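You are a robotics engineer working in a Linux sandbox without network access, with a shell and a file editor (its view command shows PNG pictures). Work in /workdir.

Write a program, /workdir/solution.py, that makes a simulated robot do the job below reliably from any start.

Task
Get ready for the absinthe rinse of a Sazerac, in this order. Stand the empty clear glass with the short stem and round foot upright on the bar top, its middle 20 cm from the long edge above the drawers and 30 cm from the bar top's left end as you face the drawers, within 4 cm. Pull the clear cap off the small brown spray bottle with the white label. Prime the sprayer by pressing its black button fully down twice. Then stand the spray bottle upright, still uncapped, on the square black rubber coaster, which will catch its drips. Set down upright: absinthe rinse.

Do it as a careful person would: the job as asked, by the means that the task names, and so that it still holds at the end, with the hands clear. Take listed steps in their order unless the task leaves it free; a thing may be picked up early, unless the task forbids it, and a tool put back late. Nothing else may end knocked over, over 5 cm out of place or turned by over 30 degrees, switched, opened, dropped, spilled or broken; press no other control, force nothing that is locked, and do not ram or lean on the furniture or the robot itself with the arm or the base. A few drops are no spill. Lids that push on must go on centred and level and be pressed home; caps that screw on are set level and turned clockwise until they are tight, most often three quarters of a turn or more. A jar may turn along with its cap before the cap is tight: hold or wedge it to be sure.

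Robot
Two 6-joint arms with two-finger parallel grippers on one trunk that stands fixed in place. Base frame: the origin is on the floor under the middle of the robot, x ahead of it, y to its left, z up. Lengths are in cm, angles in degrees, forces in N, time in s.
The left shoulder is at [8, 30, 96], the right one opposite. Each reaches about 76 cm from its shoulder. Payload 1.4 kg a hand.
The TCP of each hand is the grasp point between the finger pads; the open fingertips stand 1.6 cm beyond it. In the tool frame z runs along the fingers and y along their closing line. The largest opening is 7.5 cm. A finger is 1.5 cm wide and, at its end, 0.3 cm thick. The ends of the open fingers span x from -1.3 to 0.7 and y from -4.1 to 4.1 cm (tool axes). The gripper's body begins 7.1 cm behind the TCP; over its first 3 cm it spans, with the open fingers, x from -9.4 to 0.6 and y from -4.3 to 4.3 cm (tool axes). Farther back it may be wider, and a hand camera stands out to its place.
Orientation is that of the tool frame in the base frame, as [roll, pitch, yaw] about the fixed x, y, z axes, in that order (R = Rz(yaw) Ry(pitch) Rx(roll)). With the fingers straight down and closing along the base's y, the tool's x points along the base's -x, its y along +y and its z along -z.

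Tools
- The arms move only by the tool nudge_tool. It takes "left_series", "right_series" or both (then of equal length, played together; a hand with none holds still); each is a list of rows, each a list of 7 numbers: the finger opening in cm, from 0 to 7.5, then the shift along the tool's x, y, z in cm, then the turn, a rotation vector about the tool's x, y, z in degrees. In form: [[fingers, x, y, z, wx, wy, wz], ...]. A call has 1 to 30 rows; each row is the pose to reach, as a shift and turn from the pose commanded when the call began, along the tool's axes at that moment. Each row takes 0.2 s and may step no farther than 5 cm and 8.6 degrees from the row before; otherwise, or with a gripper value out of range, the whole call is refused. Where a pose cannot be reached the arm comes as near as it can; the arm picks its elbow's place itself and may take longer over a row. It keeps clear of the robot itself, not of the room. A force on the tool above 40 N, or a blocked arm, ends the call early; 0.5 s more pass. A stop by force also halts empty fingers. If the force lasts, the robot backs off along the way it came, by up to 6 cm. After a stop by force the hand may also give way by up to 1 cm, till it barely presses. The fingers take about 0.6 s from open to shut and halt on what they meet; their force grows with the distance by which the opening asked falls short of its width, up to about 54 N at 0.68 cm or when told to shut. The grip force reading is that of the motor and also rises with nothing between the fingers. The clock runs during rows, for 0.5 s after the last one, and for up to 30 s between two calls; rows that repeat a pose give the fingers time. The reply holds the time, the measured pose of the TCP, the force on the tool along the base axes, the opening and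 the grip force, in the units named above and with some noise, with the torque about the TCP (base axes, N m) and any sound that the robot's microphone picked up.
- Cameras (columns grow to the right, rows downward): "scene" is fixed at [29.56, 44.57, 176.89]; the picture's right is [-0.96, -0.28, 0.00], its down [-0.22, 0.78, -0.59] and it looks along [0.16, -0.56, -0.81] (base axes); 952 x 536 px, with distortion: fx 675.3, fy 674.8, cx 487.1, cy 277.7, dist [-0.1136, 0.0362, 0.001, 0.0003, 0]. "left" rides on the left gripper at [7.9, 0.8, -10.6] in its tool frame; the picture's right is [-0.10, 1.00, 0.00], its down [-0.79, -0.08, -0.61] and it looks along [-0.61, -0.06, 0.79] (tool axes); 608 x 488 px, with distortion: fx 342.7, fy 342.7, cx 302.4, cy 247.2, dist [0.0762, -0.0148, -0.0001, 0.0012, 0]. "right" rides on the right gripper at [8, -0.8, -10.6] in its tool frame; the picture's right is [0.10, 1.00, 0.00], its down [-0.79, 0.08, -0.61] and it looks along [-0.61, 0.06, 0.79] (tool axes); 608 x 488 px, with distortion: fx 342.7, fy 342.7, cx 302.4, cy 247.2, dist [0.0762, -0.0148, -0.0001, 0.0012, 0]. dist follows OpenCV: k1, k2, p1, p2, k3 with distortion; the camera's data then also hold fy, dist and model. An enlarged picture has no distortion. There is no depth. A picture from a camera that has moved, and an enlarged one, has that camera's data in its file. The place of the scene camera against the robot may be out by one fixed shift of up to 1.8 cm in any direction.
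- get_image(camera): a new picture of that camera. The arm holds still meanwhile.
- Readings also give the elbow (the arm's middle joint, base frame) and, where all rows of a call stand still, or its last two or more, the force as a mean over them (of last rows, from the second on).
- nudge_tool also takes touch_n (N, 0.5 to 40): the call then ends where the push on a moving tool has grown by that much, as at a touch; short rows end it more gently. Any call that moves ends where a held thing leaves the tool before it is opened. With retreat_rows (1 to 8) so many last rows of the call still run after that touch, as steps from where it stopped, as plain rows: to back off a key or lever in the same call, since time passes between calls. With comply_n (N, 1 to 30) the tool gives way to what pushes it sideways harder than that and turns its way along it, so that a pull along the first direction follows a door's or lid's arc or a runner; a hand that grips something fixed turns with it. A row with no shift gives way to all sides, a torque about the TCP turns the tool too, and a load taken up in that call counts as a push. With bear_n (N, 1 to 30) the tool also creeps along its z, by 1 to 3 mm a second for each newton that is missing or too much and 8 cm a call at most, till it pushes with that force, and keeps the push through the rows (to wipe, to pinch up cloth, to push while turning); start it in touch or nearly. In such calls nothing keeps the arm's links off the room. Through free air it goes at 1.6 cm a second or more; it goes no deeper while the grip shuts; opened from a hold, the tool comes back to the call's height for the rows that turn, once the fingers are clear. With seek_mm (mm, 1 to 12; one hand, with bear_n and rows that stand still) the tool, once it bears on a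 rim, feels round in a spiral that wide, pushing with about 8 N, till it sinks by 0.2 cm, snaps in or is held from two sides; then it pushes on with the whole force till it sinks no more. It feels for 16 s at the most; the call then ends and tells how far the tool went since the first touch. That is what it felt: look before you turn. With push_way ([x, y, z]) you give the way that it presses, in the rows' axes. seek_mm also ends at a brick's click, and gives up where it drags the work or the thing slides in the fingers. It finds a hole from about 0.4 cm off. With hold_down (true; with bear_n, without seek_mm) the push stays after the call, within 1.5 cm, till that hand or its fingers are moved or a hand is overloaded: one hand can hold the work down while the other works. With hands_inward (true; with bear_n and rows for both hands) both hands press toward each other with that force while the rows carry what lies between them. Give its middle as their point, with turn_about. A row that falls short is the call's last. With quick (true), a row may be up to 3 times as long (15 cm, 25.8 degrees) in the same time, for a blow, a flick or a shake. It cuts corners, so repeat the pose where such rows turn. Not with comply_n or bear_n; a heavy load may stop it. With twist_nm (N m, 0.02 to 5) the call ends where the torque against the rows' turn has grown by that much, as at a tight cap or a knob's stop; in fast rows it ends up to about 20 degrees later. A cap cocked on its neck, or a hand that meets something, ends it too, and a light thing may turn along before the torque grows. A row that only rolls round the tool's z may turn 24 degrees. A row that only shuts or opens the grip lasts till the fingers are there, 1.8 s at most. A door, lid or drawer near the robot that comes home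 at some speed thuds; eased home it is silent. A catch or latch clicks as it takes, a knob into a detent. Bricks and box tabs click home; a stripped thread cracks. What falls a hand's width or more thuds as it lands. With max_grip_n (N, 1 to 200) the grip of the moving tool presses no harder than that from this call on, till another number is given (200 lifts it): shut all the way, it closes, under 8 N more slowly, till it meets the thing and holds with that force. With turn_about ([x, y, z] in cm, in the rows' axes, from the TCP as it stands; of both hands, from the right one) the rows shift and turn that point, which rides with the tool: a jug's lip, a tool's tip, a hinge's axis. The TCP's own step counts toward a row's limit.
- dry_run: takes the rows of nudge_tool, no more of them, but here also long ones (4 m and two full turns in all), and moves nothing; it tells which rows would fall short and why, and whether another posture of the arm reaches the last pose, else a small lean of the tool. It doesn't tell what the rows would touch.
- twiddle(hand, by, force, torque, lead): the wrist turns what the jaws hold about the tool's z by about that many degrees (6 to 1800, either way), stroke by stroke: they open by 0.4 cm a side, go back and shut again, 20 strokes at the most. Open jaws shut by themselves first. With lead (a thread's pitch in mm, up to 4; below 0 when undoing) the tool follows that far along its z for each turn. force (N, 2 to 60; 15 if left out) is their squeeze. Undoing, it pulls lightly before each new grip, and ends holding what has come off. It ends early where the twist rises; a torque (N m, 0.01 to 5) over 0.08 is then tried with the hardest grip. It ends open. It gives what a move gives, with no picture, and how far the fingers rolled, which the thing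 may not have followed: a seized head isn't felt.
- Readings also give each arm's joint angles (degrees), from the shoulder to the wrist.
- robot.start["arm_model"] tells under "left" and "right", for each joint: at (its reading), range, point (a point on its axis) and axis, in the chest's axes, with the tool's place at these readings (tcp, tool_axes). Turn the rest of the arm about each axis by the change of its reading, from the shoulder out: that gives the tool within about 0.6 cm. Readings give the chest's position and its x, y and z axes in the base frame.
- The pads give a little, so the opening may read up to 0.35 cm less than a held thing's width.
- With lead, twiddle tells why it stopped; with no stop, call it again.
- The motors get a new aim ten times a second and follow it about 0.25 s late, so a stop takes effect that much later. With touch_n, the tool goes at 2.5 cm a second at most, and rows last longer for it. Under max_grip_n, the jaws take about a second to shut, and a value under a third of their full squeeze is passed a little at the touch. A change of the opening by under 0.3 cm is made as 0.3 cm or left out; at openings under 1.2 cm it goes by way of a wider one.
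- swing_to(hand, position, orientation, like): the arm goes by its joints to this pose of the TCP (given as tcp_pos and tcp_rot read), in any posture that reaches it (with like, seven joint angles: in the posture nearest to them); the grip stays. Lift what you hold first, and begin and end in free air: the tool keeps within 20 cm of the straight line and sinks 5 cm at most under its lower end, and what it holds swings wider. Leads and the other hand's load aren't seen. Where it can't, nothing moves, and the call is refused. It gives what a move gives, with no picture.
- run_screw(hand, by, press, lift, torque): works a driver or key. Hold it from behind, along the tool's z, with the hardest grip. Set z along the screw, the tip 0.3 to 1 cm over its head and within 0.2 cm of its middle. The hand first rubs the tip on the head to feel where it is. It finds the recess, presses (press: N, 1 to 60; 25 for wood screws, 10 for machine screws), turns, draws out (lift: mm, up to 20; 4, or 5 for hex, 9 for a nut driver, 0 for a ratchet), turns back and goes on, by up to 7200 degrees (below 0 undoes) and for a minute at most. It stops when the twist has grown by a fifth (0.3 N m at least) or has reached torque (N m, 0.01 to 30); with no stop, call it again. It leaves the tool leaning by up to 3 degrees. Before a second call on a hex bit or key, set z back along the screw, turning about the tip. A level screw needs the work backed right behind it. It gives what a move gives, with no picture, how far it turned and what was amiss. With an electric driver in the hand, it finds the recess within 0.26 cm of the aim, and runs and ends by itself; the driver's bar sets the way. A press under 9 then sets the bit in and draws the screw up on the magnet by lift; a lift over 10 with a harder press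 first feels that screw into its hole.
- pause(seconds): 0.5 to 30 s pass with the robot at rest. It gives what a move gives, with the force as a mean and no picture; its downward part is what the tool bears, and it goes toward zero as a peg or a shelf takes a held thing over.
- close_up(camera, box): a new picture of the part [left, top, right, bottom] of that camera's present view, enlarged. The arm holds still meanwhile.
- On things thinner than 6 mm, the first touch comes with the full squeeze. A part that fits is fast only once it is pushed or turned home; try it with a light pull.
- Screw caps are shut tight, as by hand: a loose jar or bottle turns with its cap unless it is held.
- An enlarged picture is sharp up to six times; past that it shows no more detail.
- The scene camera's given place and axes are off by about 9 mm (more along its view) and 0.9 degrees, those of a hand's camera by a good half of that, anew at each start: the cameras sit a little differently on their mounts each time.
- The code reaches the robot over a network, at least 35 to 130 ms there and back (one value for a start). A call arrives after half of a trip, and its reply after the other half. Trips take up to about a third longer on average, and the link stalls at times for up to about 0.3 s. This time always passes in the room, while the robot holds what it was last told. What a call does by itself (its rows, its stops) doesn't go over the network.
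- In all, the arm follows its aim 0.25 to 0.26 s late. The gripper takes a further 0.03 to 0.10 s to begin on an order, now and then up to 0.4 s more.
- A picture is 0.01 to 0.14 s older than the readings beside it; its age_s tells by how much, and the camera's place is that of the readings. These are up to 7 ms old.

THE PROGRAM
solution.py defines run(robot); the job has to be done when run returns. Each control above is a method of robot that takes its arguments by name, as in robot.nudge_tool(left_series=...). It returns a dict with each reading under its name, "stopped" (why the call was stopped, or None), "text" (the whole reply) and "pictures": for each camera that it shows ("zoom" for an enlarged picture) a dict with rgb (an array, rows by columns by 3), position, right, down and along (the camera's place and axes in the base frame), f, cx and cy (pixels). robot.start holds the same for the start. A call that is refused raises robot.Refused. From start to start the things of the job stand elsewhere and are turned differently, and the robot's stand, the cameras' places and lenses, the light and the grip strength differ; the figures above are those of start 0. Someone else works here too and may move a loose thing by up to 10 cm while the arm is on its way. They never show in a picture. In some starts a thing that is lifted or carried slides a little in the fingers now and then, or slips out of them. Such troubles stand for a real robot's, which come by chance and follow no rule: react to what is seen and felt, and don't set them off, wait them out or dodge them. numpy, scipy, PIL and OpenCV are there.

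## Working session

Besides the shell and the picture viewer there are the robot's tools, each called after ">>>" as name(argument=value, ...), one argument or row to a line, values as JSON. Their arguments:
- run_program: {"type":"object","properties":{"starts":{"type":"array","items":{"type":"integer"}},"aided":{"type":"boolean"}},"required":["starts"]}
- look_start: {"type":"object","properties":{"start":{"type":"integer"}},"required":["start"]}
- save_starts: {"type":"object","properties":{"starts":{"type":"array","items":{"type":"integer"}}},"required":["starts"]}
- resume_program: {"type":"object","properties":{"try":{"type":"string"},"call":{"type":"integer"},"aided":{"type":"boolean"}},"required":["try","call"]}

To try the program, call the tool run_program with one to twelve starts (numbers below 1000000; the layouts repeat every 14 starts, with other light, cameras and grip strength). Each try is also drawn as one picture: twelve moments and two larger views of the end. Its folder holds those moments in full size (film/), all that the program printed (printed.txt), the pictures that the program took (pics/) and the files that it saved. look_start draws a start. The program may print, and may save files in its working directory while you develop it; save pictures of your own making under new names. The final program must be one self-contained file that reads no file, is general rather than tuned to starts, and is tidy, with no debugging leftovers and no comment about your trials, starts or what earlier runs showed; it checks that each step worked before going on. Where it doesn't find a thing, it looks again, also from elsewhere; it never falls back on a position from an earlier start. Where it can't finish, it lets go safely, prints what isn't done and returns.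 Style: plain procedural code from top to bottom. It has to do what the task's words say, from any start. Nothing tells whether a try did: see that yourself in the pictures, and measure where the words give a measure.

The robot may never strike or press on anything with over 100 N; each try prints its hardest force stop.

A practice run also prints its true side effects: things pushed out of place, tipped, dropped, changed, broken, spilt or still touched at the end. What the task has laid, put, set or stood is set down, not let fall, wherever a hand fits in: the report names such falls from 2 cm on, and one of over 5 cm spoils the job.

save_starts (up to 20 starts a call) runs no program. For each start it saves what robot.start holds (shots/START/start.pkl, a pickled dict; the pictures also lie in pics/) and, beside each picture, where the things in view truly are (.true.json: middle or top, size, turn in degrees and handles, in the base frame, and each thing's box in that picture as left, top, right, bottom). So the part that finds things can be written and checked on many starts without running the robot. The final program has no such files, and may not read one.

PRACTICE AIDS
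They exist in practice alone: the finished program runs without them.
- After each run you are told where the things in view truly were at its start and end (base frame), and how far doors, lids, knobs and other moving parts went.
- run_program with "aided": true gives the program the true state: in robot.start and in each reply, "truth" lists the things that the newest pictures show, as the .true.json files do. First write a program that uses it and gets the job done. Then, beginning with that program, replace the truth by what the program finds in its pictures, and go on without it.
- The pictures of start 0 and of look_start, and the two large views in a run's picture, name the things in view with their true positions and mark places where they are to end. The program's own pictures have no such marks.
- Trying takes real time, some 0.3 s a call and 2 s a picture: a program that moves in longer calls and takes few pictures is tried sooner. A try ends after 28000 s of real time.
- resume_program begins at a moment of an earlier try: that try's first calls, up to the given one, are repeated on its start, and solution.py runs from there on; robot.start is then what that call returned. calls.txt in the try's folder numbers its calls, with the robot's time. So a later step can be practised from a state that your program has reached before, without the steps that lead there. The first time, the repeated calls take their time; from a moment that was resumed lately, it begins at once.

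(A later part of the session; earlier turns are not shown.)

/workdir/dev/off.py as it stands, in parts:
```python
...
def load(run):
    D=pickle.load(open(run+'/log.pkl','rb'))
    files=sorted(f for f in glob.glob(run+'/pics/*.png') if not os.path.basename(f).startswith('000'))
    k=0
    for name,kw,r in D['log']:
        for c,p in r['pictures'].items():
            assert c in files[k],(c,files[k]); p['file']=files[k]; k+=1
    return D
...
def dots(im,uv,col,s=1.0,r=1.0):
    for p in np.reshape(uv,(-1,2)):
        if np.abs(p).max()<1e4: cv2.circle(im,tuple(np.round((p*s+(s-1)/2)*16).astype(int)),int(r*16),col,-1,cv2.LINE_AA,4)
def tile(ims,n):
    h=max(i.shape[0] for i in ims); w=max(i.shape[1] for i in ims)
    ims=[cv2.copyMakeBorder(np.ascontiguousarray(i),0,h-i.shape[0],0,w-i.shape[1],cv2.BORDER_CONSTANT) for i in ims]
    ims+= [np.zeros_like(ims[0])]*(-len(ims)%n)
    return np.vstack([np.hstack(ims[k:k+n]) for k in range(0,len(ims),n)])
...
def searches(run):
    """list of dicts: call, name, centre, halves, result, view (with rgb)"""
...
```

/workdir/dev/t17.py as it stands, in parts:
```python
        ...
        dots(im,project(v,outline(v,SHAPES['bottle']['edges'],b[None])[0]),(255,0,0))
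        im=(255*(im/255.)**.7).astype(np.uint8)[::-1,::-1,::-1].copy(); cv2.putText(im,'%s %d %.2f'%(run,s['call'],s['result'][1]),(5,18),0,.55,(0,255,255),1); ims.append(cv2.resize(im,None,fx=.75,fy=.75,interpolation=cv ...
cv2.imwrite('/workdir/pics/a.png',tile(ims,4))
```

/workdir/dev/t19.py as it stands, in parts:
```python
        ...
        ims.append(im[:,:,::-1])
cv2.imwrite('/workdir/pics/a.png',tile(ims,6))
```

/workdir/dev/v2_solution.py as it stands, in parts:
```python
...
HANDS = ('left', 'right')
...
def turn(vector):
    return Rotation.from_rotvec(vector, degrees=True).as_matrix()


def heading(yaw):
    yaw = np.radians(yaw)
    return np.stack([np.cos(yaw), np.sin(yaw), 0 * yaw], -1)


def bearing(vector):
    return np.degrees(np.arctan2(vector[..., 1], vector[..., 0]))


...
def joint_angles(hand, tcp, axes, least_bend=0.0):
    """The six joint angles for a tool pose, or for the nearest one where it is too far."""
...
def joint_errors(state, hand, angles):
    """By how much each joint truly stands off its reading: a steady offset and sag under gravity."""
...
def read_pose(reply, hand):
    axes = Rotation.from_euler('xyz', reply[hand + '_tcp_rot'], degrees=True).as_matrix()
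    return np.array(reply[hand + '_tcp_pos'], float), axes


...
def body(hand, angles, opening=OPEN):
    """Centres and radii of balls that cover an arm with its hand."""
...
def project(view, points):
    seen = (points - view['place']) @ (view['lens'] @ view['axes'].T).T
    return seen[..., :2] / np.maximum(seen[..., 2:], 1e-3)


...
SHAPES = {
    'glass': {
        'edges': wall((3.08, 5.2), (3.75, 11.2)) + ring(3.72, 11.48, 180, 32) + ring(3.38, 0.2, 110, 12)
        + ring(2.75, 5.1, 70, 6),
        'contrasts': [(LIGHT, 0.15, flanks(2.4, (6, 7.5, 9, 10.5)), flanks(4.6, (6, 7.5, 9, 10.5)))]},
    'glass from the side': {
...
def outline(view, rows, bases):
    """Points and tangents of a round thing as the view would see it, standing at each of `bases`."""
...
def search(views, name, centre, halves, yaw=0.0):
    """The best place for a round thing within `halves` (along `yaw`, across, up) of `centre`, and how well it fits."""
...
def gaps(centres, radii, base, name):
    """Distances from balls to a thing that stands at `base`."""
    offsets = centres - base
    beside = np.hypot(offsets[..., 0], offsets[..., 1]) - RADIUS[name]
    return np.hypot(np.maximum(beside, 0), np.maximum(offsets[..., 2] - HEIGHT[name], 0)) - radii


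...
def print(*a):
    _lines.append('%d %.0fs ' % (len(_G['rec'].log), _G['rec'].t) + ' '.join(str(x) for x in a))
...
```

View /workdir/runs/012_start55/film.png

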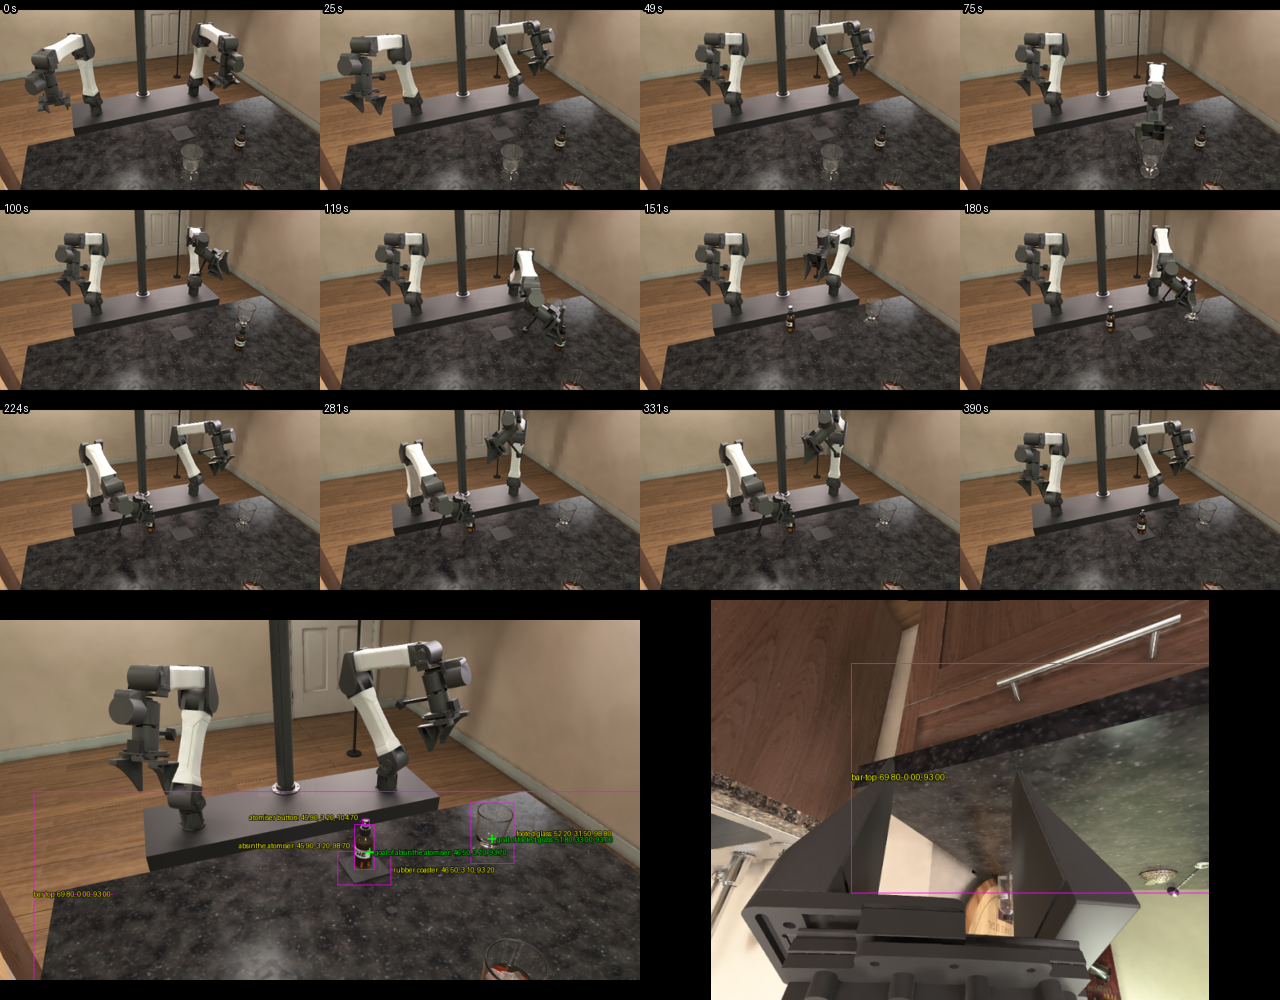

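```bash
cd /workdir && cat > dev/gap.py <<'E'
"""gap.py RUN [c0 c1]: least gap per call between the commanded arm and the things as last seen"""
exec(open('/workdir/dev/off.py').read())
def paths(run):
    D=load('/workdir/runs/'+run); S=pickle.load(open(f'/workdir/runs/{run}/state.pkl','rb')); cmd={h:read_pose(D['start'],h) for h in HANDS}
    for i,(n,kw,r) in enumerate(D['log']):
        for h in HANDS:
            if n!='nudge_tool' or h+'_series' not in kw: continue
            rows=np.array(kw[h+'_series']); o,A=cmd[h]; T=o+rows[:,1:4]@A.T; F=A@turn(rows[:,4:]); q=joint_angles(h,T,F)
            cmd[h]=read_pose(r,h) if r['stopped'] else (T[-1],F[-1])
            yield i+1,h,q+joint_errors(S,h,q),r
if __name__=='__main__':
    run=sys.argv[1]; c0,c1=map(int,sys.argv[2:4]); P=np.array([*map(float,sys.argv[4:6]),93])
    for i,h,q,r in paths(run):
        if c0<=i<=c1:
            c,rad=body(h,q,r[h+'_grip_width']); print(i,h,len(q),'gap %.1f'%gaps(c,rad,P,'glass').min(),end=' | ')
E
python dev/gap.py 012_start55 62 90 52.9 31.8; echo; python - <<'E'
exec(open('/workdir/dev/off.py').read())
fs=sorted(os.listdir('/workdir/runs/012_start54/pics')); print([f for f in fs if f.endswith('png')][-16:])
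print([ (i+1,n) for i,(n,kw,r) in enumerate(load('/workdir/runs/012_start54')['log']) if r['pictures']][-16:])
D=load('/workdir/runs/012_start54')
for i in range(197,203):
    n,kw,r=D['log'][i]; print(i+1,{k:v for k,v in r.items() if k.startswith('right') and 'elbow' not in k and 'joint' not in k and 'moment' not in k}, np.array(kw['right_series'])[:,1].round(2))
E
```

```text
63 left 3 gap 23.8 | 64 left 14 gap 6.9 | 66 left 14 gap 5.5 | 68 left 8 gap 5.5 | 70 left 5 gap 5.0 | 71 left 1 gap 4.9 | 72 left 1 gap 5.0 | 73 left 1 gap 4.8 | 74 left 1 gap 4.7 | 75 left 3 gap 6.1 | 76 left 2 gap 6.1 | 77 left 8 gap 6.0 | 79 left 30 gap 6.6 | 80 left 16 gap 27.4 | 81 left 1 gap 30.5 | 82 left 1 gap 30.7 | 84 left 8 gap 29.9 | 85 left 6 gap 29.7 | 86 left 2 gap 29.8 | 87 left 3 gap 29.9 | 88 left 10 gap 29.0 | 89 left 12 gap 27.2 | 90 left 15 gap 17.2 | 
['143_left.png', '172_left.png', '177_left.png', '190_left.png', '203_left.png', '216_zoom.png', '220_zoom.png', '222_right.png', '226_right.png', '242_zoom.png', '245_zoom.png', '247_right.png', '250_right.png', '257_right.png', '259_right.png', '268_zoom.png']
[(118, 'get_image'), (143, 'get_image'), (147, 'get_image'), (159, 'get_image'), (171, 'get_image'), (183, 'close_up'), (186, 'close_up'), (188, 'get_image'), (192, 'get_image'), (206, 'close_up'), (209, 'close_up'), (211, 'get_image'), (214, 'get_image'), (220, 'get_image'), (222, 'get_image'), (230, 'close_up')]
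198 {'right_tcp_pos': [43.28, 10.18, 98.71], 'right_tcp_rot': [177.1, 63.9, -135.5], 'right_contact_force': [0.5, 0.3, -0.7], 'right_grip_width': 3.75, 'right_finger_force': 26.8} [-0.52 -1.05]
199 {'right_tcp_pos': [43.61, 10.4, 101.95], 'right_tcp_rot': [177.9, 65.4, -134.4], 'right_contact_force': [0.3, 0.1, -0.1], 'right_grip_width': 2.16, 'right_finger_force': 26.6} [-0.33 -1.29 -1.78 -2.27 -2.75 -3.08 -3.24]Traceback (most recent call last):
  File "<stdin>", line 6, in <module>
KeyError: 'right_series'
```

```bash
cd /workdir && cat > dev/stats.py <<'E'
import sys,re,os,numpy as np
for r in sys.argv[1:]:
    L=open(r+'/log.txt').read().split('\n'); pops=[];sc={}; tool={}
    for i,l in enumerate(L):
        m=re.search(r"'heard': '([^']*)'",l)
        if m:
            b=re.search(r'bear (-?[\d.]+)',L[i+1]); pops.append(m.group(1)[:5]+(b.group(1)[:-2] if b else '?'))
        m=re.search(r'search(?:_coaster)? (\w+) ([a-z ]+) \[.* s ([\d.]+)',l)
        if m: sc.setdefault(('S' if m.group(1)=='scene' else 'H')+m.group(2)[:2]+('s' if 'side' in m.group(2) else ''),[]).append(float(m.group(3)))
    F=[abs(float(x)) for l in L for m in [re.search(r' F \[(.*?)\]',l)] if m for x in [np.linalg.norm(eval(m.group(1)))]]
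    print(os.path.basename(r)[-8:],' '.join(pops),'| Fmax %.0f |'%max(F+[0]),' '.join('%s %.2f'%(k,min(v)) for k,v in sorted(sc.items())))
E
python dev/stats.py runs/011_start4[2-7] runs/012_start*; grep -h "sprayer" runs/01[12]*/log.txt | sed 's/.*sprayer//' | cut -c20-100
```

```text
_start42 pop-12 click14 click16 | Fmax 20 | Hbo 0.62 Hgls 0.62 Hsp 0.68 Sbo 0.65 Sco 0.28 Sgl 0.49
_start43 pop13 click16 click16 | Fmax 21 | Hbo 0.70 Hgls 0.64 Hsp 0.66 Sbo 0.81 Sco 0.29 Sgl 0.52
_start44 pop-12 click12 click14 | Fmax 18 | Hbo 0.71 Hgls 0.62 Hsp 0.63 Sbo 0.81 Sco 0.28 Sgl 0.50
_start45 pop13 click14 click14 | Fmax 21 | Hbo 0.83 Hgls 0.65 Hsp 0.63 Sbo 0.75 Sco 0.29 Sgl 0.45
_start46 pop-12 click16 click16 | Fmax 20 | Hbo 0.69 Hgls 0.50 Hsp 0.74 Sbo 0.71 Sco 0.31 Sgl 0.43
_start47 pop11 click14 click14 | Fmax 17 | Hbo 0.85 Hgls 0.55 Hsp 0.62 Sbo 0.73 Sco 0.34 Sgl 0.47
_start48 pop9 click14 click16 | Fmax 22 | Hbo 0.50 Hgls 0.51 Hsp 0.38 Sbo 0.27 Sco 0.18 Sgl 0.37
_start49 pop15 click14 click14 | Fmax 21 | Hbo 0.67 Hgl 0.39 Hgls 0.50 Hsp 0.70 Sbo 0.34 Sco 0.20 Sgl 0.32
_start50 pop15 click12 click14 | Fmax 18 | Hbo 0.61 Hgls 0.64 Hsp 0.52 Sbo 0.27 Sco 0.23 Sgl 0.47
_start51 pop-10 click14 click14 | Fmax 20 | Hbo 0.70 Hgls 0.63 Hsp 0.68 Sbo 0.74 Sco 0.26 Sgl 0.42
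_start52 pop15 click14 click16 | Fmax 19 | Hbo 0.62 Hgls 0.33 Hsp 0.64 Sbo 0.83 Sco 0.30 Sgl 0.46
_start53 pop-8 click16 click16 | Fmax 20 | Hbo 0.75 Hgls 0.60 Hsp 0.58 Sbo 0.22 Sco 0.16 Sgl 0.29
_start54 pop13 click16 click16 | Fmax 19 | Hbo 0.64 Hgls 0.57 Hsp 0.54 Sbo 0.18 Sco 0.32 Sgl 0.36
_start55 pop-10 click12 click12 | Fmax 17 | Hbo 0.59 Hgls 0.57 Hsp 0.53 Sbo 0.86 Sco 0.30 Sgl 0.42
 [0.06 0.01 0.16] s 0.68 tool [12.7  -0.09  4.25]
 [-0.14 -0.05  0.03] s 0.66 tool [12.82 -0.18  4.25]
 [0.   0.   0.28] s 0.63 tool [12.65  0.08  4.17]
 [ 0.03 -0.    0.49] s 0.63 tool [12.44 -0.07  3.98]
 [0.   0.   0.16] s 0.74 tool [12.78  0.02  4.22]
] d [0.   0.   0.07] s 0.62 tool [12.88 -0.05  4.31]
] d [-0.07  0.04  0.37] s 0.38 tool [12.42  0.06  4.19]
 [0.21 0.08 0.09] s 0.70 tool [12.88  0.27  4.18]
] d [ 0.06 -0.02  0.07] s 0.52 tool [12.9  -0.03  4.18]
] d [-0.18  0.   -0.15] s 0.68 tool [13.1  -0.2   4.28]
] d [-0.1   0.02  0.28] s 0.64 tool [12.62  0.02  4.09]
 [0.27 0.05 0.76] s 0.58 tool [12.15  0.19  4.08]
 [0.21 0.03 0.76] s 0.54 tool [12.21  0.21  4.02]
] d [-0.22 -0.01  0.82] s 0.53 tool [12.3  -0.25  3.92]
```

```bash
cd /workdir && cat > dev/slides.py <<'E'
import sys,re,os,numpy as np
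for r in sys.argv[1:]:
    txt=open(r+'/log.txt').read(); out=[]
    for part in txt.split(' carry ')[1:]:
        part=part.split(' look')[0]
        if 'set_grip 0' not in part: continue
        T=[(np.array(m[1].split(),float),float(m[0])) for m in re.findall(r' s ([\d.]+) tool \[(.*?)\]',part.split('set_grip 0')[1])]
        W=re.findall(r' w ([\d.]+)',part.split('set_grip 0')[1].split('bear 2.5')[0])
        if len(T)>=2: out.append('%s %.1f>%.1f %.1f>%.1f s%.1f w%s>%s'%(part[0],T[0][0][0],T[-1][0][0],T[0][0][2],T[-1][0][2],T[-1][1],W[0],W[-1]))
    print(os.path.basename(r)[-4:],' | '.join(out))
E
python dev/slides.py runs/011_start4[2-7] runs/012_start*
cat > dev/t21.py <<'E'
exec(open('/workdir/dev/off.py').read())
bad=0;n=0;absent={'bottle':[],'glass from the side':[]}
for run in sys.argv[1:]:
    run=os.path.basename(run)
    for s in searches(run):
        if 'hand' not in s['view'] or s['halves'][0]!=2.4 or s['result'][1]<.4: continue
        v=s['view']; y=bearing(v['tool'][:,1])-90
        if (s['result'][0]-v['tcp'])@heading(y)<2: continue
        b,sc=search([v],s['name'],s['centre'],(5,6,1.2),y); n+=1
        if np.linalg.norm(b-s['result'][0])>.35: bad+=1; print(run,s['call'],s['name'],b-s['result'][0],sc,s['result'][1])
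        absent[s['name']]+=[search([v],s['name'],s['centre']+k*heading(y+90),(5,6,1.2),y)[1] for k in (-8.5,8.5)]
print(n,bad,{k:np.percentile(v,[50,90,100]) for k,v in absent.items()})
E
time python dev/t21.py runs/012_start4[89] runs/012_start5[0-3]
```

```text
rt42 g 6.9>6.5 3.6>3.8 s0.7 w6.91>6.73 | b 5.6>5.6 3.0>3.1 s1.1 w3.75>3.75
rt43 g 5.3>5.2 3.5>3.3 s0.7 w6.78>6.78 | b 5.3>5.0 2.9>3.2 s0.7 w3.76>3.76 | b 5.6>5.7 3.3>3.1 s0.8 w3.74>3.74
rt44 g 6.2>6.2 3.3>3.4 s0.7 w6.82>6.82 | b 5.2>5.2 2.8>2.8 s0.7 w3.74>3.74 | b 5.5>5.6 2.9>2.8 s0.7 w3.76>3.74
rt45 b 5.4>5.5 3.1>3.0 s1.0 w3.74>3.74 | g 5.0>5.0 3.4>3.3 s0.7 w6.67>6.67 | b 5.6>5.6 2.9>3.0 s1.0 w3.74>3.74
rt46 g 4.9>4.6 3.6>3.9 s0.6 w6.67>6.5 | b 5.7>6.0 2.9>3.1 s1.1 w3.73>3.73 | b 5.8>5.8 2.8>2.8 s1.0 w3.73>3.73
rt47 b 5.6>6.1 3.0>3.1 s1.0 w3.74>3.71 | g 5.9>5.9 3.4>3.4 s0.7 w6.94>6.94 | b 5.6>5.7 2.9>2.8 s1.0 w3.74>3.74
rt48 b 5.8>5.7 2.8>2.9 s1.1 w3.73>3.73 | g 6.0>7.0 4.1>4.8 s0.5 w6.62>6.79 | g 5.5>6.6 3.2>3.9 s0.6 w6.84>7.03 | b 5.5>5.5 2.9>2.9 s1.0 w3.74>3.74
rt49 g 5.4>5.4 3.3>3.2 s0.7 w6.8>6.8 | b 5.4>5.5 3.0>3.0 s0.9 w3.73>3.73
rt50 g 5.1>5.1 3.5>3.4 s0.6 w6.64>6.64 | b 5.4>5.4 3.0>3.0 s0.9 w3.76>3.76 | b 5.5>5.5 3.1>3.0 s0.9 w3.76>3.76
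rt51 b 5.3>5.4 3.3>3.2 s1.0 w3.74>3.74 | g 5.2>5.2 3.4>3.3 s0.7 w6.76>6.76 | b 5.6>5.6 2.9>2.9 s1.0 w3.74>3.74
rt52 b 5.8>5.7 2.8>2.9 s0.8 w3.74>3.74 | g 4.9>4.8 3.3>3.5 s0.7 w6.61>6.61 | b 5.6>5.5 2.9>3.0 s0.8 w3.74>3.74
rt53 b 5.5>5.5 3.1>3.0 s0.8 w3.74>3.74 | g 5.2>5.0 3.6>3.9 s0.6 w6.68>6.61 | b 5.7>6.3 3.1>3.2 s0.9 w3.74>3.71
rt54 b 5.4>5.4 3.0>3.2 s0.9 w3.78>3.78 | g 5.2>5.2 3.3>3.3 s0.7 w6.8>6.61 | b 5.8>5.8 3.1>3.0 s1.1 w3.72>3.72
rt55 g 6.0>5.7 2.9>2.8 s0.7 w6.88>6.78 | b 5.3>5.2 2.8>2.9 s1.0 w3.76>3.76 | g 5.1>5.1 3.4>3.6 s0.7 w6.76>6.76 | b 5.7>5.6 3.0>3.0 s1.0 w3.74>3.74
012_start48 159 bottle [2.5  4.47 1.19] 0.44904716923123245 0.5015173482269848
012_start50 126 bottle [0.73 3.86 1.52] 0.5137687967569209 0.6105513853779385
37 2 {'bottle': array([0.32, 0.39, 0.5 ]), 'glass from the side': array([0.31, 0.35, 0.36])}
real	0m41.024s
user	0m35.838s
sys	0m3.570s
```

```bash
cd /workdir && cat > dev/show.py <<'E'
"""show.py RUN:CALL ... hand sightings with their fitted outline"""
exec(open('/workdir/dev/off.py').read())
ims=[]; C={}
for a in sys.argv[1:]:
    run,call=a.split(':')
    if run not in C: C[run]=searches(run)
    s=min((s for s in C[run] if 'hand' in s['view'] and s['name']!='coaster'),key=lambda s:abs(s['call']-int(call)))
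    v=s['view']; im=v['rgb'].copy(); b=s['result'][0]
    dots(im,project(v,outline(v,SHAPES[s['name']]['edges'],b[None])[0]),(255,0,0),r=1.3)
    im=(255*(im/255.)**.7).astype(np.uint8)[::-1,::-1,::-1].copy(); cv2.putText(im,'%s %d %.2f'%(run,s['call'],s['result'][1]),(5,22),0,.7,(0,255,255),2); ims.append(cv2.resize(im,None,fx=.7,fy=.7,interpolation=cv2.INTER_AREA))
cv2.imwrite('/workdir/pics/a.png',tile(ims,3))
E
grep -n "side" runs/012_start48/log.txt | cut -c1-130; python dev/show.py 012_start48:159 012_start50:126 012_start48:70 012_start48:73 012_start48:96 012_start48:99
```

```text
36:57 100s   search right glass from the side [73.  -9.  93.2] d [-0.66  0.07  0.25] s 0.60 tool [4.53 0.21 9.61]
38:63 106s   search right glass from the side [73.2 -9.3 93.4] d [ 0.15 -0.26  0.15] s 0.65 tool [ 5.   -0.27  6.12]
44:69 114s   search right glass from the side [74.1 -9.5 95.8] d [ 0.88 -0.21 -0.15] s 0.66 tool [ 5.97 -0.    4.08]
46:72 119s   search right glass from the side [69.5  2.9 94.8] d [ 0.96  0.46 -1.07] s 0.51 tool [ 6.98 -0.    4.78]
60:85 148s   search left glass from the side [68.9  3.1 93.4] d [0.14 0.21 0.37] s 0.64 tool [3.24 0.64 9.96]
62:87 151s   search left glass from the side [68.8  3.1 93.2] d [-0.06  0.02 -0.15] s 0.65 tool [4.15 0.03 5.98]
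68:92 158s   search left glass from the side [68.5  3.3 95.4] d [-0.31  0.13 -0.27] s 0.66 tool [ 5.49 -0.02  3.19]
70:95 162s   search left glass from the side [68.  13.2 94.1] d [-0.25 -0.06 -1.65] s 0.59 tool [ 6.6  -0.02  3.85]
```

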